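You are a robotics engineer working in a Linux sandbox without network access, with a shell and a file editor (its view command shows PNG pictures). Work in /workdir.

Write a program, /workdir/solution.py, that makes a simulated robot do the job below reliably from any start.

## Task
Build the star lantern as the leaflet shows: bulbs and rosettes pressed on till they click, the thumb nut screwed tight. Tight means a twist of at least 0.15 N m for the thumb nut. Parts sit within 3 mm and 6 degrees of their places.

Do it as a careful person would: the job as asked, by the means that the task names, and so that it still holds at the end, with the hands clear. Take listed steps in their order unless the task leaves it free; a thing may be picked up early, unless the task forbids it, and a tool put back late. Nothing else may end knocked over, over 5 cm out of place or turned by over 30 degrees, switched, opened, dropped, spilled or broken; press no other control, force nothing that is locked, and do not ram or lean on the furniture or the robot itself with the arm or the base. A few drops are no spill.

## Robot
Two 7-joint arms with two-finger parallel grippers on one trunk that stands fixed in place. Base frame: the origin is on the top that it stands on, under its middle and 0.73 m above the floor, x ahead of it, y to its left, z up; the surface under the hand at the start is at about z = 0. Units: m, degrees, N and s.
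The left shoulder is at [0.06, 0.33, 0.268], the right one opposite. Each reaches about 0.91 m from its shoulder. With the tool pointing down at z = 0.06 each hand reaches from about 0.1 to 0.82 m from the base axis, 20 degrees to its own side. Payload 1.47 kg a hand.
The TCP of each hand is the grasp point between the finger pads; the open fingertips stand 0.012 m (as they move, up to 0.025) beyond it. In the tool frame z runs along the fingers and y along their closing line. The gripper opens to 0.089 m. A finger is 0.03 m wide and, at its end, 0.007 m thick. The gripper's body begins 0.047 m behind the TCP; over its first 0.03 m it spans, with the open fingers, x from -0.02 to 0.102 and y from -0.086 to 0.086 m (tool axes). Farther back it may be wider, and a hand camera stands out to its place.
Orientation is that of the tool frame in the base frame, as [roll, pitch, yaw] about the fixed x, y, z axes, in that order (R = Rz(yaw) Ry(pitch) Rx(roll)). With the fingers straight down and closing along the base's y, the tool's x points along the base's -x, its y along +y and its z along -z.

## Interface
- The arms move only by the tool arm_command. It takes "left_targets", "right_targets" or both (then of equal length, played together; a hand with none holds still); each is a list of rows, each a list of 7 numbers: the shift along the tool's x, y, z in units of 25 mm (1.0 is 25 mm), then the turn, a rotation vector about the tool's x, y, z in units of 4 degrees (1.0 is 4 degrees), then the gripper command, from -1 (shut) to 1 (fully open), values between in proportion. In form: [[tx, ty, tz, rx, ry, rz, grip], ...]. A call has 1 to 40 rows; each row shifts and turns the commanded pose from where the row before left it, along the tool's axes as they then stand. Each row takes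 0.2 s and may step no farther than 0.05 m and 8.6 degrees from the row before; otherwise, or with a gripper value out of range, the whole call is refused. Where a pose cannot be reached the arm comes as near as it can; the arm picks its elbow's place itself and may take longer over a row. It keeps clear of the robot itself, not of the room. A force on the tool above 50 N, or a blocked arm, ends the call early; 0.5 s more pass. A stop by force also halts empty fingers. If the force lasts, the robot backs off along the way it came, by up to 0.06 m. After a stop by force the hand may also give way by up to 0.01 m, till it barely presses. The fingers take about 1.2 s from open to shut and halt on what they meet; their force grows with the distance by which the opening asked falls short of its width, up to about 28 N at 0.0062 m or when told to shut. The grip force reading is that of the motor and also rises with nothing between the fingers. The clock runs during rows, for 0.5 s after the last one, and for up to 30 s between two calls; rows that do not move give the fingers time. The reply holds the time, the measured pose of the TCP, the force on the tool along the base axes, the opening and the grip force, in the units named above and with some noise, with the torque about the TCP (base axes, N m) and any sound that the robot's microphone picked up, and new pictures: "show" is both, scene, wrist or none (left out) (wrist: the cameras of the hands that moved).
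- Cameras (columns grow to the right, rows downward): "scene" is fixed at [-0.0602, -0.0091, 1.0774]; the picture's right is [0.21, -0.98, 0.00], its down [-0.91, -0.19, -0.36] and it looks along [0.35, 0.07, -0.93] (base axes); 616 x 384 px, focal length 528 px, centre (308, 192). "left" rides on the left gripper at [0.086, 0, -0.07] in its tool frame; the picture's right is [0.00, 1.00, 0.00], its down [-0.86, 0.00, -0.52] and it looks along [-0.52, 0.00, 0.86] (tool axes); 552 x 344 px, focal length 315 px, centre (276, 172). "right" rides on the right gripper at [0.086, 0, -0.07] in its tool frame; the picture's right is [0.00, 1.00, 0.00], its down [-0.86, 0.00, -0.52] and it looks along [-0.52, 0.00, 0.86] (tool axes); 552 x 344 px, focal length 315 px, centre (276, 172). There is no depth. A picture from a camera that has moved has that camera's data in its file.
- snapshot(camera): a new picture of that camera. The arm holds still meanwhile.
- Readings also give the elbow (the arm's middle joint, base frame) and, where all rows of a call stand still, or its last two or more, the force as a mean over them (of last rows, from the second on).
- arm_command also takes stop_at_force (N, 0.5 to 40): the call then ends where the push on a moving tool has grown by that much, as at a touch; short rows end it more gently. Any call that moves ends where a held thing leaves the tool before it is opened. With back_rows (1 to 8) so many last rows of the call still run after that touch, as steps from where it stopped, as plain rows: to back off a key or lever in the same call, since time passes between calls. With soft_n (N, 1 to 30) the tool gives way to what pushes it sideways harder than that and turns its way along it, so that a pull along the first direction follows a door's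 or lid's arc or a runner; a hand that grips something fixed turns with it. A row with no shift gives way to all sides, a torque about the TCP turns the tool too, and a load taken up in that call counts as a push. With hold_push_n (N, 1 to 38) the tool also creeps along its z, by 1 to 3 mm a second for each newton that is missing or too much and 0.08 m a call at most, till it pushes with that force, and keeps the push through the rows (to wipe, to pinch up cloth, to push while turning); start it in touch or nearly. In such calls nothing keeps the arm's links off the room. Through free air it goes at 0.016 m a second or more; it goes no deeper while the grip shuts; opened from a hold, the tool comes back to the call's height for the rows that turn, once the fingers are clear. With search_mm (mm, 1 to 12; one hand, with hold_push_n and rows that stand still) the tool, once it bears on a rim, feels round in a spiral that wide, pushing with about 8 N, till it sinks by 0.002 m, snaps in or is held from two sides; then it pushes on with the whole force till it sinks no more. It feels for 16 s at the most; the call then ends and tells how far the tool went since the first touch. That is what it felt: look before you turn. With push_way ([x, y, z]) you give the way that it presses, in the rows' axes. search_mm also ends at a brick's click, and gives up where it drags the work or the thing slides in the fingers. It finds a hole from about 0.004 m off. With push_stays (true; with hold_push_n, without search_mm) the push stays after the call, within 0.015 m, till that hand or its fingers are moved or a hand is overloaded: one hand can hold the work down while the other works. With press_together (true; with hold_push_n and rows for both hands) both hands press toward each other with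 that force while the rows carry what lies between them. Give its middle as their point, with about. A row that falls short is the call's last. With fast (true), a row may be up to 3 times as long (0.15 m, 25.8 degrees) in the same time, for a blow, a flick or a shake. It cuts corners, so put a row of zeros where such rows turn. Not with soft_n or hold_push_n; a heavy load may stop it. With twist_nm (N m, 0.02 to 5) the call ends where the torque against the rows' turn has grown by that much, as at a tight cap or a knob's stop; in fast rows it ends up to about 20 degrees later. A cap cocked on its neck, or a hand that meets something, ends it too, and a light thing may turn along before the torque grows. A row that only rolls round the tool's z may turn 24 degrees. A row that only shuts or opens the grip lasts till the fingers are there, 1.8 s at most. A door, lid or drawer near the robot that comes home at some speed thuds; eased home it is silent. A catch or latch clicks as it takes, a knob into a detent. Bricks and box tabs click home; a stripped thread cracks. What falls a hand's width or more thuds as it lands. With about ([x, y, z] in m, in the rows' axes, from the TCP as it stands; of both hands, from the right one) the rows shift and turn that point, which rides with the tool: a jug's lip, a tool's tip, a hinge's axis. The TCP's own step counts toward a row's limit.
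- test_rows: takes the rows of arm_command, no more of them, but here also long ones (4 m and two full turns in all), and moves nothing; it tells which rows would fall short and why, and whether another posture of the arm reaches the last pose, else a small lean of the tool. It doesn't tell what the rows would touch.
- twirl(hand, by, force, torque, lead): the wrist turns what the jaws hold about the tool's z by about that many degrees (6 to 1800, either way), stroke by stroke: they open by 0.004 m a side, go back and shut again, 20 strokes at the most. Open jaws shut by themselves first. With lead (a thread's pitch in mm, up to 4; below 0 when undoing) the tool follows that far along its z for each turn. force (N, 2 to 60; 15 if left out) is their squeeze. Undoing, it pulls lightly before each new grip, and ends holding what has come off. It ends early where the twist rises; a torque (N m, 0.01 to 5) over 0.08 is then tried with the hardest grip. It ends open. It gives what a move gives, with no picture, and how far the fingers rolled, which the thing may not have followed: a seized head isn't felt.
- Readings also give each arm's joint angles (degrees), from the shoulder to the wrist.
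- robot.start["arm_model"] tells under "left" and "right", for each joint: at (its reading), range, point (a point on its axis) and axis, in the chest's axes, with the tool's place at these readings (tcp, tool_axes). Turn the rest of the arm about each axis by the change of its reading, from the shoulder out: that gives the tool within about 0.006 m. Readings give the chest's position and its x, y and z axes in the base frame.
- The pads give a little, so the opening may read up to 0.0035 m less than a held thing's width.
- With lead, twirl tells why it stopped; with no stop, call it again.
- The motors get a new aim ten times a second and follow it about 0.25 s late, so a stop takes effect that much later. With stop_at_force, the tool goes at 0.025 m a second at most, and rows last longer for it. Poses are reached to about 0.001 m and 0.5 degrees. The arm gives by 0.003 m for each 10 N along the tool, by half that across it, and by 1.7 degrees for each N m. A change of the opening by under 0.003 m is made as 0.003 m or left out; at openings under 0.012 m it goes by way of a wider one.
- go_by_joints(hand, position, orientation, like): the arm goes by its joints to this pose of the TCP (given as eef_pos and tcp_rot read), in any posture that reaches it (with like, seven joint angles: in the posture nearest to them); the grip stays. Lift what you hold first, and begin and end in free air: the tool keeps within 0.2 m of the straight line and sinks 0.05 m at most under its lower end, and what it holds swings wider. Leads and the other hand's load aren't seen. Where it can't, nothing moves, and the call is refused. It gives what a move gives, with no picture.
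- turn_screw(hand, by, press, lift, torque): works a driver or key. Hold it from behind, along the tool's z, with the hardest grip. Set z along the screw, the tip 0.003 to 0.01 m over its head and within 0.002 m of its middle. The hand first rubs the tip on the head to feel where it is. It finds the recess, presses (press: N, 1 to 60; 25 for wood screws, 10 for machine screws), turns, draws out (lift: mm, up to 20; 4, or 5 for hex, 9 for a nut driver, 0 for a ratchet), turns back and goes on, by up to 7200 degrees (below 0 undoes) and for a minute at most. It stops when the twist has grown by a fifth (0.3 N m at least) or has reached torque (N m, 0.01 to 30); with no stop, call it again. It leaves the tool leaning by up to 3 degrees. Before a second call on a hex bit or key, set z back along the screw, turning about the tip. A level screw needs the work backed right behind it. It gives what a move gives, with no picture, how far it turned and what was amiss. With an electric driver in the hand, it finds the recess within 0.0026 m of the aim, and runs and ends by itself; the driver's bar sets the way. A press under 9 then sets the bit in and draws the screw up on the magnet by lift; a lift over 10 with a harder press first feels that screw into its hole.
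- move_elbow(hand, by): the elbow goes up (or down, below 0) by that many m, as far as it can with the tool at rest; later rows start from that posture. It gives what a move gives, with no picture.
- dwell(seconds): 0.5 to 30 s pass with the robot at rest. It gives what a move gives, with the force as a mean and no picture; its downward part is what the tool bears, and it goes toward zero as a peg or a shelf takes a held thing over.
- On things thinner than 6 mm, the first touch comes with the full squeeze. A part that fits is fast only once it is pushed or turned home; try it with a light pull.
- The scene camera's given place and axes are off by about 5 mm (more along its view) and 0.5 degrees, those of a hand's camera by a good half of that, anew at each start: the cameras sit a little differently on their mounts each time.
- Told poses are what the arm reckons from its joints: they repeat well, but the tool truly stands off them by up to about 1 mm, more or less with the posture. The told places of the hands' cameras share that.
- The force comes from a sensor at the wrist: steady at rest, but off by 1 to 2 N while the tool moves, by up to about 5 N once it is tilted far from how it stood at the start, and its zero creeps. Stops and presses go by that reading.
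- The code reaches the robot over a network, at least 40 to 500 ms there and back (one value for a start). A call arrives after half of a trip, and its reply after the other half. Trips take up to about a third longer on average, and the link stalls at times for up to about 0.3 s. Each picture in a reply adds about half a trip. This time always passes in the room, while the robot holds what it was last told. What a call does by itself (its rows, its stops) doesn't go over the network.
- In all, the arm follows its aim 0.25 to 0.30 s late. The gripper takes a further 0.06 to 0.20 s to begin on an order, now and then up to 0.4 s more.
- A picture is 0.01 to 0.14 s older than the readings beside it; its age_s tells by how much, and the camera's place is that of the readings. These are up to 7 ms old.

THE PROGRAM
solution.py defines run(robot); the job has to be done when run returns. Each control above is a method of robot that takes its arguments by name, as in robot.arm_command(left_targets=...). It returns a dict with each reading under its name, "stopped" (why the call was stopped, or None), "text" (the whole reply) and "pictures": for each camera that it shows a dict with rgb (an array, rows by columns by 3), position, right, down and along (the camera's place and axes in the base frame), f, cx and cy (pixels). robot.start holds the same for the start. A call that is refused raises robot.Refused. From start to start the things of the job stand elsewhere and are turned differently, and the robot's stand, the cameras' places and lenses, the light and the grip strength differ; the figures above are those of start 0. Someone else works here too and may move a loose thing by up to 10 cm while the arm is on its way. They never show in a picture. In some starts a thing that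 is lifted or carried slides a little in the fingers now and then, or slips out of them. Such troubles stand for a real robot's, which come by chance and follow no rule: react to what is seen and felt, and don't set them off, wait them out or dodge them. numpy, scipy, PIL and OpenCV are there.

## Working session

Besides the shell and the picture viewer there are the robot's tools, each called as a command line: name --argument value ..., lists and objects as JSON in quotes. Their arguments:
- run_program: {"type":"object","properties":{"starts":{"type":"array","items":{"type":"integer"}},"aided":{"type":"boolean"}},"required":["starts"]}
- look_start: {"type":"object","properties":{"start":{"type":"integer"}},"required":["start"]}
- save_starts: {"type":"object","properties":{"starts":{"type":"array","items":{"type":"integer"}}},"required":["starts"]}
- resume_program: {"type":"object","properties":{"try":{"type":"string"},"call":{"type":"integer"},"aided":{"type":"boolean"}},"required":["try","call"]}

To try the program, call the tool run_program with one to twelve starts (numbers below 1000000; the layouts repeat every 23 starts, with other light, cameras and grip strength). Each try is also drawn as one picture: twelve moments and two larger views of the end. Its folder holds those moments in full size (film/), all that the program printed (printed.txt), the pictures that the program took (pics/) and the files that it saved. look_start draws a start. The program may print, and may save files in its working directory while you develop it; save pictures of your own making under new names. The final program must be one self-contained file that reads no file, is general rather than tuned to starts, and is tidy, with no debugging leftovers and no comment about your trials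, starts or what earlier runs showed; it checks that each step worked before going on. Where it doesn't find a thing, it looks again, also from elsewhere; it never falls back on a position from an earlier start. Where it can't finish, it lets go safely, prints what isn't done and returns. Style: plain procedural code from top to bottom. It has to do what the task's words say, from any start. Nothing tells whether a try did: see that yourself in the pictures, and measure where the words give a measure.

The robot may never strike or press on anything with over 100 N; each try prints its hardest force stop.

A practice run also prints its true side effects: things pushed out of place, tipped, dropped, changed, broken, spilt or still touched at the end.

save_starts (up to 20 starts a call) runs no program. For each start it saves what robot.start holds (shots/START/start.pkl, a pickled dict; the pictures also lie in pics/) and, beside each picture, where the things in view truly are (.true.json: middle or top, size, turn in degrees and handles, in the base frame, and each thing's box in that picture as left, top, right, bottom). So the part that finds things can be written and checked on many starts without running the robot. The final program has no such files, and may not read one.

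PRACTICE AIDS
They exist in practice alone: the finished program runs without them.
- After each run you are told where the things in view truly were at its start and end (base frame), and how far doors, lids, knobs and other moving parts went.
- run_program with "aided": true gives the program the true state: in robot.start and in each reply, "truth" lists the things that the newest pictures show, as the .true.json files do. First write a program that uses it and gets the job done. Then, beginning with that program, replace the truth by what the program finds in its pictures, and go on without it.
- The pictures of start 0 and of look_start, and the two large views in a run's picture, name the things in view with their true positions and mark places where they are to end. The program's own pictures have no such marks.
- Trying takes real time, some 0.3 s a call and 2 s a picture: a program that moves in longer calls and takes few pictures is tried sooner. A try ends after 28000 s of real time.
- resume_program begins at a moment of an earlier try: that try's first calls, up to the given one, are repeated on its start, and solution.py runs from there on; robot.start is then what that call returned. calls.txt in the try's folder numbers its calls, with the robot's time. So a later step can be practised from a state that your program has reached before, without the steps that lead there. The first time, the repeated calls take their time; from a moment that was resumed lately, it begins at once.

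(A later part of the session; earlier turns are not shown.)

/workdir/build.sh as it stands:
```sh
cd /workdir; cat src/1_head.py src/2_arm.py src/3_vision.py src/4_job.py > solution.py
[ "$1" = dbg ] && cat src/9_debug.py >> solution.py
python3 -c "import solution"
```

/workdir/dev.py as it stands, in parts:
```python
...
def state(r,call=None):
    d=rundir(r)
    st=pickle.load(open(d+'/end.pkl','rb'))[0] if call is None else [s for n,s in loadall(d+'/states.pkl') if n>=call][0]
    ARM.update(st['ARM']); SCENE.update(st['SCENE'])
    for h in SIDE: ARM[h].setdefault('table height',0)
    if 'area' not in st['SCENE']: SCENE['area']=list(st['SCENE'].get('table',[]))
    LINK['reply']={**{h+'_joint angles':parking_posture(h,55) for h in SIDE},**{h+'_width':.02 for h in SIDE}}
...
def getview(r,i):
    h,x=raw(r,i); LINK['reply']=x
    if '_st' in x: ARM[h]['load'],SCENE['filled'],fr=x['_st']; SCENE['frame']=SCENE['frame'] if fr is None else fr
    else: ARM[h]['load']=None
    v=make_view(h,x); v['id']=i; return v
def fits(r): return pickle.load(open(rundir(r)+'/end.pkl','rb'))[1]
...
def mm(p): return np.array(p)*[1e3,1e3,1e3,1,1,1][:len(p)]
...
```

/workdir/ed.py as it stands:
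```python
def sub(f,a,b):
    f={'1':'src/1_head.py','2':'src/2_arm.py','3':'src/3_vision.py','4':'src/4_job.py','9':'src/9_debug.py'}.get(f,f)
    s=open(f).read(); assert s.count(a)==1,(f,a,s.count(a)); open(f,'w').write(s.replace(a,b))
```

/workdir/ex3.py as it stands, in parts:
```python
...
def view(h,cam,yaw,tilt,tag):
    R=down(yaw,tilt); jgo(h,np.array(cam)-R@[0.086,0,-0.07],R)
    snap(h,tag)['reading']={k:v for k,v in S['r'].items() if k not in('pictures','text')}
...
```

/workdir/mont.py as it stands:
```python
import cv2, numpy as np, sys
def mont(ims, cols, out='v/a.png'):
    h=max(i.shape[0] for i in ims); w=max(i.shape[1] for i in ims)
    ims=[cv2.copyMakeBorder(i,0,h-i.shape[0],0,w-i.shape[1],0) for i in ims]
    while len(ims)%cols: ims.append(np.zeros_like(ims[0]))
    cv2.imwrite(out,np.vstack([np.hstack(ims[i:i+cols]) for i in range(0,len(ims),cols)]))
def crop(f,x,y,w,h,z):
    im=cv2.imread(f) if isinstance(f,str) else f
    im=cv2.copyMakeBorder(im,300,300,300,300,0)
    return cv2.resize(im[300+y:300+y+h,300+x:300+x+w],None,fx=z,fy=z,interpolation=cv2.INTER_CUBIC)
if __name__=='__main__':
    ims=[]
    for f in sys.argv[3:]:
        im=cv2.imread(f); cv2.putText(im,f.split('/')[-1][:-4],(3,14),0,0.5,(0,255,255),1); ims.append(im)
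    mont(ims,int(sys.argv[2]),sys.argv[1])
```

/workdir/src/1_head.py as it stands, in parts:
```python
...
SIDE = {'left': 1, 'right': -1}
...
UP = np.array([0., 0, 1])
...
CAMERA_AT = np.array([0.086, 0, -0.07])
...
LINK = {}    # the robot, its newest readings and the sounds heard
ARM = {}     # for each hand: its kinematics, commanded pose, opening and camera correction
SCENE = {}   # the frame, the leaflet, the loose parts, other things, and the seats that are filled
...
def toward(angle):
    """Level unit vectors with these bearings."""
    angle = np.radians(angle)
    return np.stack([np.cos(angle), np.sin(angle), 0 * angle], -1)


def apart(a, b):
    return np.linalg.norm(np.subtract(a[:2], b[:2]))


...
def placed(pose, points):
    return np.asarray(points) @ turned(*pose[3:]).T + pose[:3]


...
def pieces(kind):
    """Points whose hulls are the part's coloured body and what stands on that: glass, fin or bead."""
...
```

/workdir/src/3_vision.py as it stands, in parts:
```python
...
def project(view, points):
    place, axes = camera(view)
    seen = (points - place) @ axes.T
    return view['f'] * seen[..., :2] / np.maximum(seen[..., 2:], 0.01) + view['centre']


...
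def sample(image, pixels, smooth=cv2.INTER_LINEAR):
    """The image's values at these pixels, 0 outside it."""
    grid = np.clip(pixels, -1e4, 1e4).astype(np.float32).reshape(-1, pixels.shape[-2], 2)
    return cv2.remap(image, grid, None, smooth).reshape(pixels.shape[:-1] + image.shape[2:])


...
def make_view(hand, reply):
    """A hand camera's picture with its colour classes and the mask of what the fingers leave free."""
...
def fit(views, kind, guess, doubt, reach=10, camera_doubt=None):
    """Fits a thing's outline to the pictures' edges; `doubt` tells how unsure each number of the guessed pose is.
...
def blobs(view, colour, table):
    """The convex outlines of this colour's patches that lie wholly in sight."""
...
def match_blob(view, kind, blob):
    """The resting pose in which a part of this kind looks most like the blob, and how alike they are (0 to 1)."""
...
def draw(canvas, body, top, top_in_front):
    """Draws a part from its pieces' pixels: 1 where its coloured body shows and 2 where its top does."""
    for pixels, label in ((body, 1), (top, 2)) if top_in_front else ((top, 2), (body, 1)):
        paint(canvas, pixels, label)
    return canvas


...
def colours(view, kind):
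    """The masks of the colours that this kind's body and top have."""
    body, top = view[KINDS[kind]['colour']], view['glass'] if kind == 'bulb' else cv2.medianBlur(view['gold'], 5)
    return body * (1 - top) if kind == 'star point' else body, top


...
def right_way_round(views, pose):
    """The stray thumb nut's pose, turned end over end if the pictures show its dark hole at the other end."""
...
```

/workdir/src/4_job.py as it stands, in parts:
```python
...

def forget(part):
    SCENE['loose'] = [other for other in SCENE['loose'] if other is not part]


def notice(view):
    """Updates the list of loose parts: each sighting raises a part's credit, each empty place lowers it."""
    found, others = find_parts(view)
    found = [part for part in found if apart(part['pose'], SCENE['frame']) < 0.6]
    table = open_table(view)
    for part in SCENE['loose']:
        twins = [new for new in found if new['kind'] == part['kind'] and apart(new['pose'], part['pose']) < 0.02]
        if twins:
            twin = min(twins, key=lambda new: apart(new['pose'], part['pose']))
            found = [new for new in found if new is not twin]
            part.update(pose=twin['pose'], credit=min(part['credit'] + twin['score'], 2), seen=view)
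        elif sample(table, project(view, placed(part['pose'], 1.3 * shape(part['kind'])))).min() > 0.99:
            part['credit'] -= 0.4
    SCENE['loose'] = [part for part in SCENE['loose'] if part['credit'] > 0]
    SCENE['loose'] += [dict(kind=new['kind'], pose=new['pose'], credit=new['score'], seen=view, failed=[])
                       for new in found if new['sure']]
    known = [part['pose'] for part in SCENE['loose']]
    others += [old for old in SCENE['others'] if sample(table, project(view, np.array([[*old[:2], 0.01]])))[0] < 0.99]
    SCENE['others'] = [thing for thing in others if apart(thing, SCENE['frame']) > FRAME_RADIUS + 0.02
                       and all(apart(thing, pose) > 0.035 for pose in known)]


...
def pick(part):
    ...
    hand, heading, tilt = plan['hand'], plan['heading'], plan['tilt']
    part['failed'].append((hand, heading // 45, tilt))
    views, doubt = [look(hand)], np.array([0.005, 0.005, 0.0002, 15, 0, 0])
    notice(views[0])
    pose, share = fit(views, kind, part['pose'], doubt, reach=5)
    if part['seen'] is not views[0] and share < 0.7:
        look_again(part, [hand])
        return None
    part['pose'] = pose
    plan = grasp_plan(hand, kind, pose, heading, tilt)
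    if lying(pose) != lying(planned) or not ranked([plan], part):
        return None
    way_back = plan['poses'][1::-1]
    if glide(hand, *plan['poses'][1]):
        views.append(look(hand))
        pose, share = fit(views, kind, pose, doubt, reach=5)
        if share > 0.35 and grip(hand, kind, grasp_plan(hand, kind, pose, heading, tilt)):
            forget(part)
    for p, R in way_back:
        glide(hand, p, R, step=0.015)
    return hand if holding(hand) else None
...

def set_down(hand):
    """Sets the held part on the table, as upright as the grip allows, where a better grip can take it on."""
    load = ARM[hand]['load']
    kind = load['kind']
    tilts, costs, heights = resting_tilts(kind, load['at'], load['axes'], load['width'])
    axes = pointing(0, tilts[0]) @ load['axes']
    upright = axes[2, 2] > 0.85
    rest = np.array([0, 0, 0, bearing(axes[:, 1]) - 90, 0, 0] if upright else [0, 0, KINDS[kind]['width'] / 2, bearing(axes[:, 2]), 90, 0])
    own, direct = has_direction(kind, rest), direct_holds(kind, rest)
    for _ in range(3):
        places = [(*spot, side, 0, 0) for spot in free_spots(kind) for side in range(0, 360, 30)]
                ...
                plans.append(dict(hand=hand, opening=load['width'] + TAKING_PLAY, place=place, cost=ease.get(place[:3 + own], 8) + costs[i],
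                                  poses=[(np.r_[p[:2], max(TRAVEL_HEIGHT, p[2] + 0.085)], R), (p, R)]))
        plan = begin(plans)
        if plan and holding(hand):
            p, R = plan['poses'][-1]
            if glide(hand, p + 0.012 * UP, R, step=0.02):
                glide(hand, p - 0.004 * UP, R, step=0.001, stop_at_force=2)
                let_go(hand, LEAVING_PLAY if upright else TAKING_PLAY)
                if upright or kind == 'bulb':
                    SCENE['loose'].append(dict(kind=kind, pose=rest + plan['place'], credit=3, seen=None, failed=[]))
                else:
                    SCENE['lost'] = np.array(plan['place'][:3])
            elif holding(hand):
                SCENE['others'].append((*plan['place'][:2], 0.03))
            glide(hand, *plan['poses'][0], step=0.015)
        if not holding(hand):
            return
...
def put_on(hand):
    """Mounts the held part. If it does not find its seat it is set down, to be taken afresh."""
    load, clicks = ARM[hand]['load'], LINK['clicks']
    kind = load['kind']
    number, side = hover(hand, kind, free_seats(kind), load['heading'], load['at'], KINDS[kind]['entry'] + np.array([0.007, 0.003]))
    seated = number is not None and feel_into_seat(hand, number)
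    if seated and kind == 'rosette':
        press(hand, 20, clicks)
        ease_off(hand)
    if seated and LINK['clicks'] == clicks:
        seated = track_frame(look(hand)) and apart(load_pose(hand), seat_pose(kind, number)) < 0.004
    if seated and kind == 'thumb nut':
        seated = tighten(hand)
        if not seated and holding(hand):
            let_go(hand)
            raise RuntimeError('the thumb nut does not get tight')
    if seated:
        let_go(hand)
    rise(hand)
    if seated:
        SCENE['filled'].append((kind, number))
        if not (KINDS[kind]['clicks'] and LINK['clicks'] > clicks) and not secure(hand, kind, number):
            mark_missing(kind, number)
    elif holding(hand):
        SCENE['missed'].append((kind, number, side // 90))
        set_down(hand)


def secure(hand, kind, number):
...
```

```bash
cd /workdir && cat > e11.py <<'E'
from ed import sub
open('src/3_vision.py','a').write('''

def top_is_up(view, kind, pose):
    """Whether a standing part shows its top: a rosette its bead, and the thumb nut its closed end."""
    if kind == 'rosette':
        drawn = draw(np.zeros_like(view['free']), *[project(view, placed(pose, piece)) for piece in pieces(kind)], True)
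        bead = (drawn == 2) * view['free']
        return np.sum(bead * colours(view, kind)[1]) >= 0.25 * bead.sum()
    return kind != 'thumb nut' or right_way_round([view], pose) is pose
''')
sub('4','''def notice(view):
''','''def count_as_stray(part):
    """Has a loose part looked at from all round before it is taken."""
    forget(part)
    SCENE['lost'] = part['pose'][:3]


def notice(view):
''')
sub('4','''    part['pose'] = pose
    plan = grasp_plan''','''    part['pose'] = pose
    if not top_is_up(views[0], kind, pose):
        count_as_stray(part)
        return None
    plan = grasp_plan''')
sub('4','''        forget(part)
        SCENE['lost'] = part['pose'][:3]
        return
''','''        count_as_stray(part)
        return
''')
sub('4','''def set_down(hand):
    """Sets the held part on the table, as upright as the grip allows, where a better grip can take it on."""
''','''def set_down(hand, in_doubt=False):
    """Sets the held part on the table, as upright as the grip allows, where a better grip can take it on.

    A part whose pose is `in_doubt` then counts as stray, like one that ends on its side.
    """
''')
sub('4',"if upright or kind == 'bulb':","if (upright and not in_doubt) or kind == 'bulb':")
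sub('4','''        SCENE['missed'].append((kind, number, side // 90))
        set_down(hand)
''','''        SCENE['missed'].append((kind, number, side // 90))
        misses = sum(miss[0] == kind for miss in SCENE['missed'])
        set_down(hand, in_doubt=misses % 2 == 0)
''')
E
python3 e11.py; bash build.sh; ls runs/033_start88/pics | wc -l; ls runs/033_start88/pics | sed -n '200,204p'; cat runs/033_start88/pics/$(ls runs/033_start88/pics | grep json | sed -n '130p'); cat runs/033_start88/printed.txt; grep -n "" runs/033_start88/calls.txt | sed -n '600,604p'
```

```text
576
1497_right.png
1517_right.json
1517_right.png
1519_right.json
1519_right.png
{"position": [0.2423, 0.1228, 0.1198], "right": [0.836, 0.5487, 0.0026], "down": [0.4689, -0.7169, 0.5159], "along": [0.285, -0.4301, -0.8567], "f": 315.1, "cx": 276.0, "cy": 172.0, "age_s": 0.098}A rosette has slipped out of the left hand.
Not finished: a rosette will not go on. Not mounted: rosette (1), centre disc (1), thumb nut (1).
600:600 856.1 s arm_command
601:601 857.1 s arm_command
602:602 858.0 s arm_command
603:603 859.2 s arm_command
604:604 861.4 s arm_command
```

```bash
cd /workdir && cat > t83.py <<'E'
from dev import *
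state('032_start79')
for h in SIDE: ARM[h].update({'camera fix':np.zeros(6),'table height':0,'load':None})
SCENE['filled']=[]
fs=sorted(glob.glob('runs/033_start88/pics/*.json'),key=lambda f:int(f.split('/')[-1].split('_')[0]))
C=np.array([[0,1,0],[-.857,0,-.516],[-.516,0,.857]])
for f in fs:
    h=f[:-5].split('_')[-1]
    if h=='scene': continue
    j=json.load(open(f)); j['rgb']=cv2.imread(f[:-4]+'png')[...,::-1]
    R=Rot.from_matrix(np.array([j['right'],j['down'],j['along']]).T@C); p=np.array(j['position'])-R.apply(CAMERA_AT)
    if abs(p[2]-.14)>.005: continue
    x={'pictures':{h:j},h+'_eef_pos':p,h+'_tcp_rot':R.as_euler('xyz',degrees=True),h+'_width':.047}; LINK['reply']=x
    v=make_view(h,x)
    for b in blobs(v,'green',v['free']):
        pose,s=match_blob(v,'rosette',b)
        if pose is not None and s>.72 and apart(pose,p)<.01:
            pose,sh=fit([v],'rosette',pose,np.array([0.005,0.005,0.0002,15,0,0]),reach=5)
            print(f.split('/')[-1][:-5],mm(pose)[:2],'%.2f %.2f'%(s,sh),top_is_up(v,'rosette',pose),end=' | ')
E
python3 t83.py
```

```text
538_left [296.7 345.9] 0.95 0.96 True | 560_left [432.4 132.1] 0.95 0.93 True | 587_left [407.1 214.9] 0.94 0.89 True | 639_left [413.3 349. ] 0.95 0.86 True | 663_left [127.5 -11.3] 0.96 0.93 True | 705_right [135.   97.5] 0.97 0.87 True | 727_right [369.8 226.1] 0.93 0.87 False | 759_right [312.6 230.7] 0.93 0.84 False | 789_right [317.1 232.7] 0.92 0.89 False | 819_right [317.  232.3] 0.93 0.89 False | 850_right [313.6 227.8] 0.93 0.78 False | 881_right [312.8 230.8] 0.93 0.86 False | 911_right [316.2 232.6] 0.92 0.86 False | 942_right [317.8 231.5] 0.92 0.84 False | 972_right [312.5 230.7] 0.93 0.89 False | 1002_right [316.5 232.6] 0.93 0.82 False | 1032_right [312.2 230.1] 0.94 0.81 False | 1062_right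 [316.8 232.3] 0.92 0.90 False | 1093_right [314.  228.1] 0.93 0.78 False | 1124_right [313.6 228. ] 0.93 0.81 False | 1154_right [317.6 232.1] 0.92 0.88 False | 1184_right [316.6 232.6] 0.92 0.81 False | 1214_right [313.6 227.8] 0.93 0.84 False | 1245_right [312.4 231.2] 0.94 0.86 False | 1274_right [316.2 233. ] 0.93 0.86 False | 1305_right [317.7 231.3] 0.92 0.87 False | 1336_right [313.8 228.3] 0.94 0.83 False | 1366_right [312.8 230.8] 0.93 0.82 False | 1397_right [317.7 231.2] 0.91 0.87 False | 1426_right [318.1 232. ] 0.92 0.89 False | 1457_right [312.8 245.4] 0.94 0.88 False | 1486_right [314.3 242.2] 0.93 0.86 False | 1517_right [315.8 234.9] 0.92 0.86 False | 1546_right [317.2 232.7] 0.93 0.90 False | 1576_right [314. 228.] 0.93 0.81 False | 1607_right [312.9 230.4] 0.93 0.81 False | 1635_right [316.3 232.4] 0.93 0.81 False | 1665_right [316.6 232.7] 0.92 0.88 False | 1693_right [312.4 230.8] 0.93 0.91 False | 1721_right [312.7 230.1] 0.93 0.83 False | 1751_right [316.7 232.3] 0.92 0.87 False | 1780_right [317. 233.] 0.92 0.84 False | 1809_right [312.5 230.3] 0.94 0.79 False | 
```

```bash
cd /workdir && cat > t84.py <<'E'
from dev import *
out=[]
for d in sorted(glob.glob('runs/02[347]_*')+glob.glob('runs/03[012]_*')):
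    r=d[5:]
    try: state(r); F=fits(r)
    except Exception as e: continue
    for ids,k,g,db,p,s in F:
        if len(ids)==1 and k=='thumb nut' and s>.4:
            view=getview(r,ids[0]); circle=toward(np.arange(0,360,30))
            m,rim=(sample(view['grey'],project(view,placed(p,.023*UP+rad*circle))) for rad in (.002,.0085))
            out.append((round(float(m.min()/np.percentile(rim,25)),2),r,ids[0]))
print(len(out),sorted(out)[:10])
E
python3 t84.py
```

```text
64 [(0.15, '024_start7', 232), (0.15, '024_start7', 236), (0.22, '024_start7', 240), (0.8, '031_start67', 134), (0.82, '032_start80', 128), (0.84, '030_start56', 154), (0.85, '032_start68', 148), (0.85, '032_start79', 142), (0.87, '024_start22', 232), (0.87, '030_start54', 158)]
```

```bash
cd /workdir && bash build.sh && md5sum solution.py && awk 'length>140' solution.py | wc -l && (python3 -m pyflakes solution.py 2>&1 | head)
```

```text
1335eb2268c4e7128b003ebe11941e6d  solution.py
0
python3.13: No module named pyflakes
```

run_program --starts '[88,95,96,97,98,99,100,101,102,103,104,105]'

```text
start 88: the program ran to its end; ended at 1418 s after 998 calls; force stops 0; side effects: none; picture: runs/034_start88/film.png
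truly, at the start (base frame, m): lantern frame middle [0.349, -0.024, 0.029], turned -96.0 degrees; star point middle [0.227, -0.231, 0.019], turned -17.0 degrees; star point middle [0.441, -0.362, 0.019], turned 75.0 degrees; star point middle [0.292, -0.418, 0.019], turned 72.0 degrees; star point middle [0.365, -0.193, 0.019], turned 162.0 degrees; star point middle [0.152, -0.115, 0.019], turned -101.0 degrees; centre disc middle [-0.005, -0.236, 0.006], turned 143.0 degrees; plug-in bulb middle [0.333, 0.2, 0.007], turned -111.0 degrees; rosette middle [0.413, 0.347, 0.009], turned -94.0 degrees; plug-in bulb middle [0.396, 0.271, 0.007], turned -60.0 degrees; rosette middle [0.125, -0.011, 0.009], turned 43.0 degrees; plug-in bulb middle [0.287, 0.167, 0.007], turned -110.0 degrees; rosette middle [0.296, 0.345, 0.009], turned 61.0 degrees; plug-in bulb middle [0.347, 0.318, 0.007], turned 112.0 degrees; rosette middle [0.431, 0.131, 0.009], turned 66.0 degrees; plug-in bulb middle [0.166, 0.146, 0.007], turned -146.0 degrees
truly, at the end (base frame, m): lantern frame middle [0.318, 0.021, 0.029], turned -75.0 degrees; star point middle [0.342, -0.032, 0.025], turned -57.0 degrees; star point middle [0.313, 0.079, 0.025], turned 87.0 degrees; star point middle [0.368, 0.034, 0.025], turned 15.0 degrees; star point middle [0.254, 0.04, 0.025], turned 159.0 degrees; star point middle [0.272, -0.028, 0.025], turned -129.0 degrees; centre disc middle [-0.005, -0.236, 0.006], turned 143.0 degrees; rosette middle [0.416, 0.345, 0.009], turned -94.0 degrees; rosette middle [0.305, -0.069, 0.015], turned -36.0 degrees; rosette middle [0.393, 0.373, 0.018], turned 166.0 degrees; rosette middle [0.391, -0.013, 0.015], turned 80.0 degrees; rosette middle [0.224, -0.004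, 0.015], turned 125.0 degrees; thumb nut middle [0.379, -0.266, 0.012], turned 55.0 degrees; lower pole middle [0.37, 0.517, 0.042], turned -96.0 degrees; slotted hub middle [0.281, 0.43, 0.011], turned -96.0 degrees; upper pole middle [0.459, 0.508, 0.063], turned -96.0 degrees
A rosette has slipped out of the left hand.
A rosette has slipped out of the right hand.
Not finished: a rosette is not to be found or not to be reached. Not mounted: rosette (2), centre disc (1), thumb nut (1).

start 95: the program ran to its end; ended at 1302 s after 801 calls; force stops 0; side effects: none; picture: runs/034_start95/film.png
truly, at the start (base frame, m): lantern frame middle [0.292, -0.014, 0.029], turned -178.0 degrees; star point middle [0.366, -0.419, 0.019], turned -5.0 degrees; star point middle [0.286, -0.275, 0.019], turned 2.0 degrees; star point middle [0.216, -0.42, 0.019], turned -2.0 degrees; star point middle [0.411, -0.186, 0.019], turned 7.0 degrees; star point middle [0.48, -0.285, 0.019], turned 58.0 degrees; centre disc middle [0.029, -0.222, 0.006], turned -132.0 degrees; rosette middle [0.054, 0.181, 0.009], turned 150.0 degrees; plug-in bulb middle [0.435, 0.125, 0.007], turned 139.0 degrees; rosette middle [0.395, 0.177, 0.009], turned -33.0 degrees; plug-in bulb middle [0.465, 0.338, 0.007], turned -17.0 degrees; rosette middle [0.396, 0.371, 0.009], turned 26.0 degrees; rosette middle [0.326, 0.244, 0.009], turned -17.0 degrees; rosette middle [0.545, 0.307, 0.009], turned 92.0 degrees; thumb nut middle [0.458, -0.031, 0.012], turned 144.0 degrees; lantern leaflet middle [0.598, 0.047, 0.133], turned -88.0 degrees
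truly, at the end (base frame, m): lantern frame middle [0.281, -0.013, 0.029], turned 147.0 degrees; star point middle [0.228, 0.011, 0.025], turned 165.0 degrees; star point middle [0.342, 0.016, 0.025], turned 21.0 degrees; star point middle [0.253, -0.056, 0.025], turned -123.0 degrees; star point middle [0.324, -0.052, 0.025], turned -51.0 degrees; star point middle [0.283, 0.055, 0.025], turned 93.0 degrees; centre disc middle [0.287, -0.005, 0.039], turned -36.0 degrees; rosette middle [0.291, -0.093, 0.015], turned 107.0 degrees; rosette middle [0.231, 0.063, 0.015], turned -54.0 degrees; rosette middle [0.334, 0.069, 0.015], turned -67.0 degrees; rosette middle [0.371, -0.028, 0.015], turned -47.0 degrees; rosette middle [0.204, -0.037, 0.015], turned 9.0 degrees; thumb nut middle [0.286, -0.005, 0.057], turned 111.0 degrees; lower pole middle [0.292, 0.545, 0.042], turned -88.0 degrees; upper pole middle [0.382, 0.549, 0.063], turned -88.0 degrees; slotted hub middle [0.216, 0.447, 0.011], turned -88.0 degrees
A thumb nut has slipped out of the left hand.
The thumb nut is tight: 0.27 N m after 6.11 turns.
The lantern is built; 10 clicks were heard.

start 96: the program ran to its end; ended at 1118 s after 767 calls; force stops 0; side effects: none; picture: runs/034_start96/film.png
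truly, at the start (base frame, m): lantern frame middle [0.348, -0.034, 0.029], turned -91.0 degrees; star point middle [0.13, -0.012, 0.019], turned 178.0 degrees; star point middle [0.491, -0.37, 0.019], turned -99.0 degrees; star point middle [0.217, -0.407, 0.019], turned 93.0 degrees; star point middle [0.36, -0.2, 0.019], turned 10.0 degrees; star point middle [0.354, -0.297, 0.019], turned 25.0 degrees; centre disc middle [0.316, -0.449, 0.006], turned 56.0 degrees; plug-in bulb middle [0.363, 0.347, 0.007], turned 176.0 degrees; rosette middle [0.185, 0.347, 0.009], turned 76.0 degrees; plug-in bulb middle [0.228, 0.117, 0.007], turned 167.0 degrees; rosette middle [0.39, 0.285, 0.009], turned -106.0 degrees; plug-in bulb middle [0.234, -0.172, 0.007], turned 20.0 degrees; rosette middle [0.309, 0.361, 0.009], turned -85.0 degrees; plug-in bulb middle [0.043, 0.14, 0.007], turned -68.0 degrees; rosette middle [0.433, 0.134, 0.009], turned 108.0 degrees; plug-in bulb middle [0.329, 0.18, 0.007], turned 81.0 degrees
truly, at the end (base frame, m): lantern frame middle [0.343, -0.035, 0.029], turned -75.0 degrees; star point middle [0.278, -0.015, 0.025], turned 159.0 degrees; star point middle [0.366, -0.087, 0.025], turned -57.0 degrees; star point middle [0.296, -0.084, 0.025], turned -129.0 degrees; star point middle [0.392, -0.022, 0.025], turned 15.0 degrees; star point middle [0.337, 0.023, 0.025], turned 87.0 degrees; centre disc middle [0.333, -0.037, 0.039], turned 138.0 degrees; rosette middle [0.416, -0.069, 0.015], turned 25.0 degrees; rosette middle [0.329, -0.125, 0.015], turned -64.0 degrees; rosette middle [0.389, 0.031, 0.015], turned -109.0 degrees; rosette middle [0.249, -0.06, 0.015], turned 48.0 degrees; rosette middle [0.286, 0.037, 0.015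], turned 147.0 degrees; thumb nut middle [0.334, -0.037, 0.057], turned -111.0 degrees; lower pole middle [0.322, 0.526, 0.042], turned -91.0 degrees; collar middle [0.232, 0.527, 0.007], turned -91.0 degrees; upper pole middle [0.412, 0.525, 0.063], turned -91.0 degrees
The thumb nut is tight: 0.28 N m after 6.02 turns.
The lantern is built; 10 clicks were heard.

start 97: the program ran to its end; ended at 1360 s after 739 calls; force stops 0; side effects: none; picture: runs/034_start97/film.png
truly, at the start (base frame, m): lantern frame middle [0.374, -0.015, 0.029], turned -87.0 degrees; star point middle [0.145, 0.095, 0.019], turned 3.0 degrees; star point middle [0.289, -0.263, 0.019], turned -150.0 degrees; star point middle [0.3, -0.364, 0.019], turned -19.0 degrees; star point middle [0.398, -0.244, 0.019], turned 98.0 degrees; star point middle [0.441, -0.4, 0.019], turned -51.0 degrees; centre disc middle [0.158, -0.274, 0.006], turned 24.0 degrees; plug-in bulb middle [0.363, 0.288, 0.007], turned -57.0 degrees; plug-in bulb middle [0.44, 0.247, 0.007], turned 39.0 degrees; rosette middle [0.43, 0.348, 0.009], turned -118.0 degrees; plug-in bulb middle [0.204, -0.004, 0.007], turned 82.0 degrees; rosette middle [0.284, 0.264, 0.009], turned 13.0 degrees; plug-in bulb middle [0.191, 0.205, 0.007], turned -87.0 degrees; rosette middle [0.197, 0.306, 0.009], turned 99.0 degrees; plug-in bulb middle [0.355, 0.235, 0.007], turned -81.0 degrees; rosette middle [0.258, 0.16, 0.009], turned 123.0 degrees
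truly, at the end (base frame, m): lantern frame middle [0.361, -0.006, 0.029], turned -69.0 degrees; star point middle [0.391, -0.056, 0.025], turned -51.0 degrees; star point middle [0.32, -0.06, 0.025], turned -122.0 degrees; star point middle [0.409, 0.013, 0.025], turned 21.0 degrees; star point middle [0.349, 0.051, 0.025], turned 93.0 degrees; star point middle [0.294, 0.006, 0.025], turned 165.0 degrees; centre disc middle [0.353, -0.01, 0.039], turned 95.0 degrees; rosette middle [0.4, 0.064, 0.015], turned -156.0 degrees; rosette middle [0.297, 0.058, 0.015], turned -169.0 degrees; rosette middle [0.438, -0.032, 0.015], turned 64.0 degrees; rosette middle [0.271, -0.042, 0.015], turned -30.0 degrees; rosette middle [0.358, -0.098, 0.015], turned 112.0 degrees; thumb nut middle [0.352, -0.01, 0.057], turned -33.0 degrees; lower pole middle [0.306, 0.528, 0.042], turned -87.0 degrees; collar middle [0.216, 0.523, 0.007], turned -87.0 degrees; upper pole middle [0.395, 0.533, 0.063], turned -87.0 degrees
The thumb nut is tight: 0.24 N m after 6.06 turns.
The lantern is built; 10 clicks were heard.

start 98: the program ran to its end; ended at 1090 s after 751 calls; force stops 0; side effects: none; picture: runs/034_start98/film.png
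truly, at the start (base frame, m): lantern frame middle [0.356, 0.003, 0.029], turned -91.0 degrees; star point middle [0.257, -0.187, 0.019], turned -178.0 degrees; star point middle [0.371, -0.451, 0.019], turned -12.0 degrees; star point middle [0.419, -0.218, 0.019], turned -124.0 degrees; star point middle [0.594, -0.292, 0.019], turned -75.0 degrees; centre disc middle [0.306, -0.286, 0.006], turned -91.0 degrees; plug-in bulb middle [0.211, 0.098, 0.007], turned -95.0 degrees; rosette middle [0.426, 0.155, 0.009], turned -109.0 degrees; plug-in bulb middle [0.183, 0.285, 0.007], turned 112.0 degrees; rosette middle [0.196, 0.147, 0.009], turned 6.0 degrees; plug-in bulb middle [0.538, 0.293, 0.007], turned -11.0 degrees; rosette middle [0.408, 0.31, 0.009], turned 55.0 degrees; plug-in bulb middle [0.286, 0.18, 0.007], turned 92.0 degrees; rosette middle [0.57, 0.342, 0.009], turned -169.0 degrees; rosette middle [0.3, 0.386, 0.009], turned -92.0 degrees; upper pole middle [0.422, 0.542, 0.063], turned -91.0 degrees
truly, at the end (base frame, m): lantern frame middle [0.356, 0.002, 0.029], turned -72.0 degrees; star point middle [0.291, 0.018, 0.025], turned 162.0 degrees; star point middle [0.405, 0.018, 0.025], turned 19.0 degrees; star point middle [0.347, 0.06, 0.025], turned 90.0 degrees; star point middle [0.312, -0.05, 0.025], turned -126.0 degrees; star point middle [0.383, -0.049, 0.025], turned -54.0 degrees; centre disc middle [0.347, -0.001, 0.039], turned -121.0 degrees; rosette middle [0.399, 0.071, 0.015], turned -85.0 degrees; rosette middle [0.295, 0.07, 0.015], turned -3.0 degrees; rosette middle [0.264, -0.028, 0.015], turned 14.0 degrees; rosette middle [0.348, -0.088, 0.015], turned -139.0 degrees; rosette middle [0.431, -0.027, 0.015],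 turned -140.0 degrees; thumb nut middle [0.347, 0.0, 0.057], turned -146.0 degrees; slotted hub middle [0.25, 0.45, 0.011], turned -91.0 degrees; upper pole middle [0.422, 0.542, 0.063], turned -91.0 degrees; hub cover middle [0.35, 0.448, 0.004], turned -91.0 degrees
The thumb nut is tight: 0.24 N m after 6.05 turns.
The lantern is built; 10 clicks were heard.

start 99: the program ran to its end; ended at 1224 s after 809 calls; force stops 0; side effects: none; picture: runs/034_start99/film.png
truly, at the start (base frame, m): lantern frame middle [0.31, -0.084, 0.029], turned 168.0 degrees; star point middle [0.478, -0.37, 0.019], turned -4.0 degrees; star point middle [0.449, -0.283, 0.019], turned -164.0 degrees; star point middle [0.2, -0.435, 0.019], turned -35.0 degrees; star point middle [0.218, -0.304, 0.019], turned 104.0 degrees; star point middle [0.045, -0.131, 0.019], turned 134.0 degrees; centre disc middle [0.328, -0.387, 0.006], turned 163.0 degrees; rosette middle [0.147, 0.104, 0.009], turned -109.0 degrees; plug-in bulb middle [0.475, 0.325, 0.007], turned 16.0 degrees; plug-in bulb middle [0.292, 0.129, 0.007], turned 133.0 degrees; rosette middle [0.393, 0.245, 0.009], turned -179.0 degrees; plug-in bulb middle [0.521, 0.286, 0.007], turned -15.0 degrees; rosette middle [0.109, 0.209, 0.009], turned -37.0 degrees; plug-in bulb middle [0.348, 0.358, 0.007], turned -153.0 degrees; rosette middle [0.315, 0.244, 0.009], turned -95.0 degrees; thumb nut middle [0.558, -0.302, 0.012], turned -51.0 degrees
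truly, at the end (base frame, m): lantern frame middle [0.301, -0.087, 0.029], turned 146.0 degrees; star point middle [0.363, -0.059, 0.025], turned 20.0 degrees; star point middle [0.249, -0.063, 0.025], turned 164.0 degrees; star point middle [0.343, -0.127, 0.025], turned -52.0 degrees; star point middle [0.272, -0.129, 0.025], turned -124.0 degrees; star point middle [0.304, -0.019, 0.025], turned 92.0 degrees; centre disc middle [0.305, -0.079, 0.039], turned -125.0 degrees; rosette middle [0.309, -0.168, 0.015], turned 89.0 degrees; rosette middle [0.355, -0.007, 0.015], turned -138.0 degrees; rosette middle [0.391, -0.104, 0.015], turned 150.0 degrees; rosette middle [0.224, -0.11, 0.015], turned 28.0 degrees; rosette middle [0.252, -0.01, 0.015], turned -117.0 degrees; thumb nut middle [0.306, -0.08, 0.057], turned -27.0 degrees; lower pole middle [0.263, 0.527, 0.042], turned -87.0 degrees; upper pole middle [0.353, 0.532, 0.063], turned -87.0 degrees; slotted hub middle [0.189, 0.428, 0.011], turned -87.0 degrees
The thumb nut is tight: 0.24 N m after 6.08 turns.
The lantern is built; 10 clicks were heard.

start 100: the program ran to its end; ended at 1381 s after 844 calls; force stops 0; side effects: none; picture: runs/034_start100/film.png
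truly, at the start (base frame, m): lantern frame middle [0.356, 0.085, 0.029], turned -86.0 degrees; star point middle [0.619, -0.136, 0.019], turned 72.0 degrees; star point middle [0.127, -0.061, 0.019], turned -7.0 degrees; star point middle [0.357, -0.306, 0.019], turned -139.0 degrees; star point middle [0.307, -0.131, 0.019], turned -9.0 degrees; star point middle [0.437, -0.118, 0.019], turned -40.0 degrees; centre disc middle [0.116, -0.191, 0.006], turned 71.0 degrees; plug-in bulb middle [0.29, 0.287, 0.007], turned -116.0 degrees; rosette middle [0.105, 0.225, 0.009], turned 33.0 degrees; plug-in bulb middle [0.36, 0.477, 0.007], turned -170.0 degrees; rosette middle [0.191, 0.025, 0.009], turned 109.0 degrees; plug-in bulb middle [0.437, 0.483, 0.007], turned -165.0 degrees; rosette middle [0.394, 0.366, 0.009], turned -39.0 degrees; plug-in bulb middle [0.285, 0.246, 0.007], turned 119.0 degrees; rosette middle [0.236, 0.258, 0.009], turned 16.0 degrees; plug-in bulb middle [0.146, 0.129, 0.007], turned 136.0 degrees
truly, at the end (base frame, m): lantern frame middle [0.35, 0.091, 0.029], turned -67.0 degrees; star point middle [0.284, 0.1, 0.025], turned 168.0 degrees; star point middle [0.336, 0.147, 0.025], turned 96.0 degrees; star point middle [0.311, 0.036, 0.025], turned -120.0 degrees; star point middle [0.382, 0.043, 0.025], turned -49.0 degrees; star point middle [0.397, 0.111, 0.025], turned 24.0 degrees; centre disc middle [0.342, 0.087, 0.039], turned 82.0 degrees; rosette middle [0.387, 0.163, 0.015], turned 153.0 degrees; rosette middle [0.284, 0.153, 0.015], turned 135.0 degrees; rosette middle [0.261, 0.052, 0.015], turned -60.0 degrees; rosette middle [0.35, 0.0, 0.015], turned 6.0 degrees; rosette middle [0.428, 0.068, 0.015], turned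 -156.0 degrees; thumb nut middle [0.342, 0.087, 0.057], turned 97.0 degrees; lower pole middle [0.257, 0.636, 0.042], turned -84.0 degrees; slotted hub middle [0.188, 0.532, 0.011], turned -84.0 degrees; upper pole middle [0.347, 0.645, 0.063], turned -84.0 degrees
The thumb nut is tight: 0.31 N m after 6.06 turns.
The lantern is built; 10 clicks were heard.

start 101: the program ran to its end; ended at 1190 s after 813 calls; force stops 0; side effects: none; picture: runs/034_start101/film.png
truly, at the start (base frame, m): lantern frame middle [0.368, 0.04, 0.029], turned -89.0 degrees; star point middle [0.28, -0.177, 0.019], turned -72.0 degrees; star point middle [0.166, -0.226, 0.019], turned -135.0 degrees; star point middle [0.32, -0.294, 0.019], turned 15.0 degrees; star point middle [0.389, -0.17, 0.019], turned -29.0 degrees; star point middle [0.528, -0.232, 0.019], turned 66.0 degrees; centre disc middle [0.204, -0.388, 0.006], turned -21.0 degrees; rosette middle [0.109, 0.165, 0.009], turned 76.0 degrees; plug-in bulb middle [0.434, 0.359, 0.007], turned -3.0 degrees; rosette middle [0.047, 0.113, 0.009], turned 66.0 degrees; plug-in bulb middle [0.142, 0.085, 0.007], turned -146.0 degrees; rosette middle [0.36, 0.256, 0.009], turned -15.0 degrees; plug-in bulb middle [0.156, 0.013, 0.007], turned -1.0 degrees; rosette middle [0.315, 0.343, 0.009], turned 45.0 degrees; plug-in bulb middle [0.033, 0.197, 0.007], turned -89.0 degrees; rosette middle [0.195, 0.2, 0.009], turned 142.0 degrees
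truly, at the end (base frame, m): lantern frame middle [0.357, 0.046, 0.029], turned -73.0 degrees; star point middle [0.384, -0.006, 0.025], turned -55.0 degrees; star point middle [0.313, -0.005, 0.025], turned -127.0 degrees; star point middle [0.406, 0.061, 0.025], turned 17.0 degrees; star point middle [0.35, 0.104, 0.025], turned 89.0 degrees; star point middle [0.292, 0.063, 0.025], turned 161.0 degrees; centre disc middle [0.349, 0.044, 0.039], turned -22.0 degrees; rosette middle [0.298, 0.115, 0.015], turned 51.0 degrees; rosette middle [0.348, -0.044, 0.015], turned 156.0 degrees; rosette middle [0.265, 0.017, 0.015], turned -59.0 degrees; rosette middle [0.401, 0.114, 0.015], turned -37.0 degrees; rosette middle [0.432, 0.015, 0.015], turned 108.0 degrees; thumb nut middle [0.349, 0.044, 0.057], turned -84.0 degrees; lower pole middle [0.323, 0.579, 0.042], turned -89.0 degrees; collar middle [0.233, 0.577, 0.007], turned -89.0 degrees; slotted hub middle [0.245, 0.482, 0.011], turned -89.0 degrees
The thumb nut is tight: 0.24 N m after 6.06 turns.
The lantern is built; 10 clicks were heard.

start 102: the program ran to its end; ended at 1392 s after 860 calls; force stops 0; side effects: none; picture: runs/034_start102/film.png
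truly, at the start (base frame, m): lantern frame middle [0.367, 0.02, 0.029], turned -91.0 degrees; star point middle [0.273, -0.336, 0.019], turned -43.0 degrees; star point middle [0.129, -0.082, 0.019], turned -110.0 degrees; star point middle [0.365, -0.401, 0.019], turned 86.0 degrees; star point middle [0.322, -0.177, 0.019], turned 106.0 degrees; star point middle [0.471, -0.398, 0.019], turned -161.0 degrees; rosette middle [0.18, 0.172, 0.009], turned -86.0 degrees; plug-in bulb middle [0.439, 0.165, 0.007], turned -97.0 degrees; plug-in bulb middle [0.242, 0.412, 0.007], turned -24.0 degrees; rosette middle [0.169, 0.367, 0.009], turned -62.0 degrees; plug-in bulb middle [0.485, 0.18, 0.007], turned 103.0 degrees; rosette middle [0.34, 0.404, 0.009], turned 133.0 degrees; plug-in bulb middle [0.211, 0.047, 0.007], turned -175.0 degrees; rosette middle [0.495, 0.318, 0.009], turned -130.0 degrees; thumb nut middle [0.173, -0.209, 0.012], turned -99.0 degrees; lantern leaflet middle [0.626, 0.054, 0.133], turned -92.0 degrees
truly, at the end (base frame, m): lantern frame middle [0.361, 0.02, 0.029], turned -73.0 degrees; star point middle [0.409, 0.035, 0.025], turned 17.0 degrees; star point middle [0.387, -0.032, 0.025], turned -55.0 degrees; star point middle [0.295, 0.037, 0.025], turned 161.0 degrees; star point middle [0.352, 0.078, 0.025], turned 89.0 degrees; star point middle [0.316, -0.03, 0.025], turned -127.0 degrees; centre disc middle [0.352, 0.018, 0.039], turned 160.0 degrees; rosette middle [0.435, -0.011, 0.015], turned -90.0 degrees; rosette middle [0.268, -0.009, 0.015], turned -114.0 degrees; rosette middle [0.405, 0.088, 0.015], turned -25.0 degrees; rosette middle [0.301, 0.089, 0.015], turned 168.0 degrees; rosette middle [0.351, -0.07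, 0.015], turned 140.0 degrees; thumb nut middle [0.352, 0.018, 0.057], turned -49.0 degrees; lower pole middle [0.36, 0.576, 0.042], turned -92.0 degrees; slotted hub middle [0.277, 0.484, 0.011], turned -92.0 degrees; upper pole middle [0.45, 0.572, 0.063], turned -92.0 degrees
A centre disc has slipped out of the left hand.
The thumb nut is tight: 0.24 N m after 6.10 turns.
The lantern is built; 10 clicks were heard.

start 103: the program ran to its end; ended at 1223 s after 745 calls; force stops 0; side effects: none; picture: runs/034_start103/film.png
truly, at the start (base frame, m): lantern frame middle [0.399, 0.018, 0.029], turned -90.0 degrees; star point middle [0.188, 0.1, 0.019], turned 91.0 degrees; star point middle [0.246, -0.285, 0.019], turned 92.0 degrees; star point middle [0.401, -0.208, 0.019], turned -180.0 degrees; star point middle [0.561, -0.295, 0.019], turned -52.0 degrees; star point middle [0.138, -0.062, 0.019], turned -79.0 degrees; centre disc middle [0.406, -0.332, 0.006], turned -49.0 degrees; plug-in bulb middle [0.382, 0.283, 0.007], turned -118.0 degrees; rosette middle [0.149, 0.201, 0.009], turned 147.0 degrees; plug-in bulb middle [0.347, 0.172, 0.007], turned -38.0 degrees; rosette middle [0.584, 0.304, 0.009], turned 138.0 degrees; plug-in bulb middle [0.381, 0.233, 0.007], turned -124.0 degrees; rosette middle [0.49, 0.288, 0.009], turned 48.0 degrees; plug-in bulb middle [0.46, 0.387, 0.007], turned 91.0 degrees; rosette middle [0.333, 0.374, 0.009], turned 0.0 degrees; plug-in bulb middle [0.265, 0.176, 0.007], turned -130.0 degrees
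truly, at the end (base frame, m): lantern frame middle [0.394, 0.018, 0.029], turned -70.0 degrees; star point middle [0.442, 0.035, 0.025], turned 19.0 degrees; star point middle [0.384, 0.076, 0.025], turned 91.0 degrees; star point middle [0.327, 0.032, 0.025], turned 163.0 degrees; star point middle [0.422, -0.032, 0.025], turned -53.0 degrees; star point middle [0.351, -0.034, 0.025], turned -125.0 degrees; centre disc middle [0.386, 0.015, 0.039], turned 23.0 degrees; rosette middle [0.387, -0.073, 0.015], turned 74.0 degrees; rosette middle [0.435, 0.088, 0.015], turned 72.0 degrees; rosette middle [0.302, -0.014, 0.015], turned 51.0 degrees; rosette middle [0.331, 0.085, 0.015], turned -23.0 degrees; rosette middle [0.469, -0.01, 0.015], turned -18.0 degrees; thumb nut middle [0.385, 0.015, 0.057], turned 17.0 degrees; lower pole middle [0.353, 0.556, 0.042], turned -90.0 degrees; slotted hub middle [0.272, 0.461, 0.011], turned -90.0 degrees; upper pole middle [0.443, 0.555, 0.063], turned -90.0 degrees
The thumb nut is tight: 0.25 N m after 6.04 turns.
The lantern is built; 10 clicks were heard.

start 104: the program ran to its end; ended at 1210 s after 800 calls; force stops 0; side effects: none; picture: runs/034_start104/film.png
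truly, at the start (base frame, m): lantern frame middle [0.36, 0.073, 0.029], turned -94.0 degrees; star point middle [0.15, -0.168, 0.019], turned -86.0 degrees; star point middle [0.124, 0.093, 0.019], turned -3.0 degrees; star point middle [0.287, -0.276, 0.019], turned -154.0 degrees; star point middle [0.333, -0.137, 0.019], turned 1.0 degrees; star point middle [0.421, -0.278, 0.019], turned 67.0 degrees; centre disc middle [0.161, -0.36, 0.006], turned 145.0 degrees; plug-in bulb middle [0.568, 0.4, 0.007], turned 9.0 degrees; rosette middle [0.381, 0.405, 0.009], turned 95.0 degrees; plug-in bulb middle [0.312, 0.399, 0.007], turned 42.0 degrees; rosette middle [0.411, 0.296, 0.009], turned -135.0 degrees; plug-in bulb middle [0.19, 0.162, 0.007], turned -6.0 degrees; rosette middle [0.237, 0.302, 0.009], turned -155.0 degrees; plug-in bulb middle [0.107, 0.183, 0.007], turned -17.0 degrees; rosette middle [0.391, 0.229, 0.009], turned -178.0 degrees; plug-in bulb middle [0.291, 0.257, 0.007], turned -111.0 degrees
truly, at the end (base frame, m): lantern frame middle [0.357, 0.076, 0.029], turned -75.0 degrees; star point middle [0.293, 0.095, 0.025], turned 159.0 degrees; star point middle [0.382, 0.024, 0.025], turned -57.0 degrees; star point middle [0.311, 0.027, 0.025], turned -129.0 degrees; star point middle [0.406, 0.09, 0.025], turned 15.0 degrees; star point middle [0.352, 0.134, 0.025], turned 87.0 degrees; centre disc middle [0.349, 0.073, 0.039], turned -141.0 degrees; rosette middle [0.345, -0.014, 0.015], turned 62.0 degrees; rosette middle [0.404, 0.143, 0.015], turned -114.0 degrees; rosette middle [0.3, 0.148, 0.015], turned 58.0 degrees; rosette middle [0.264, 0.051, 0.015], turned 167.0 degrees; rosette middle [0.431, 0.043, 0.015], turned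 46.0 degrees; thumb nut middle [0.349, 0.074, 0.057], turned 88.0 degrees; lower pole middle [0.365, 0.6, 0.042], turned -95.0 degrees; slotted hub middle [0.277, 0.512, 0.011], turned -95.0 degrees; collar middle [0.275, 0.607, 0.007], turned -95.0 degrees
The thumb nut is tight: 0.27 N m after 6.10 turns.
The lantern is built; 10 clicks were heard.

start 105: the program ran to its end; ended at 1073 s after 726 calls; force stops 0; side effects: none; picture: runs/034_start105/film.png
truly, at the start (base frame, m): lantern frame middle [0.355, -0.006, 0.029], turned -85.0 degrees; star point middle [0.637, -0.257, 0.019], turned -118.0 degrees; star point middle [0.32, -0.465, 0.019], turned 166.0 degrees; star point middle [0.464, -0.356, 0.019], turned 128.0 degrees; star point middle [0.434, -0.195, 0.019], turned -22.0 degrees; star point middle [0.331, -0.371, 0.019], turned -7.0 degrees; centre disc middle [0.166, -0.376, 0.006], turned -153.0 degrees; plug-in bulb middle [0.261, 0.192, 0.007], turned -36.0 degrees; rosette middle [0.146, -0.019, 0.009], turned 1.0 degrees; plug-in bulb middle [0.236, -0.176, 0.007], turned -61.0 degrees; rosette middle [0.351, 0.229, 0.009], turned -144.0 degrees; plug-in bulb middle [0.274, 0.33, 0.007], turned -5.0 degrees; rosette middle [0.213, 0.302, 0.009], turned -175.0 degrees; plug-in bulb middle [0.297, 0.143, 0.007], turned -106.0 degrees; rosette middle [0.183, 0.044, 0.009], turned 13.0 degrees; plug-in bulb middle [0.428, 0.267, 0.007], turned 175.0 degrees
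truly, at the end (base frame, m): lantern frame middle [0.351, -0.002, 0.029], turned -67.0 degrees; star point middle [0.283, 0.007, 0.025], turned 167.0 degrees; star point middle [0.382, -0.051, 0.025], turned -49.0 degrees; star point middle [0.312, -0.057, 0.025], turned -120.0 degrees; star point middle [0.398, 0.018, 0.025], turned 23.0 degrees; star point middle [0.337, 0.054, 0.025], turned 96.0 degrees; centre disc middle [0.342, -0.006, 0.039], turned -105.0 degrees; rosette middle [0.387, 0.07, 0.015], turned 136.0 degrees; rosette middle [0.428, -0.025, 0.015], turned -141.0 degrees; rosette middle [0.351, -0.093, 0.015], turned 116.0 degrees; rosette middle [0.262, -0.041, 0.015], turned -68.0 degrees; rosette middle [0.284, 0.06, 0.015], turned -107.0 degrees; thumb nut middle [0.342, -0.006, 0.057], turned 133.0 degrees; lower pole middle [0.286, 0.515, 0.042], turned -84.0 degrees; upper pole middle [0.375, 0.524, 0.063], turned -84.0 degrees; slotted hub middle [0.216, 0.412, 0.011], turned -84.0 degrees
The thumb nut is tight: 0.24 N m after 6.05 turns.
The lantern is built; 10 clicks were heard.
```

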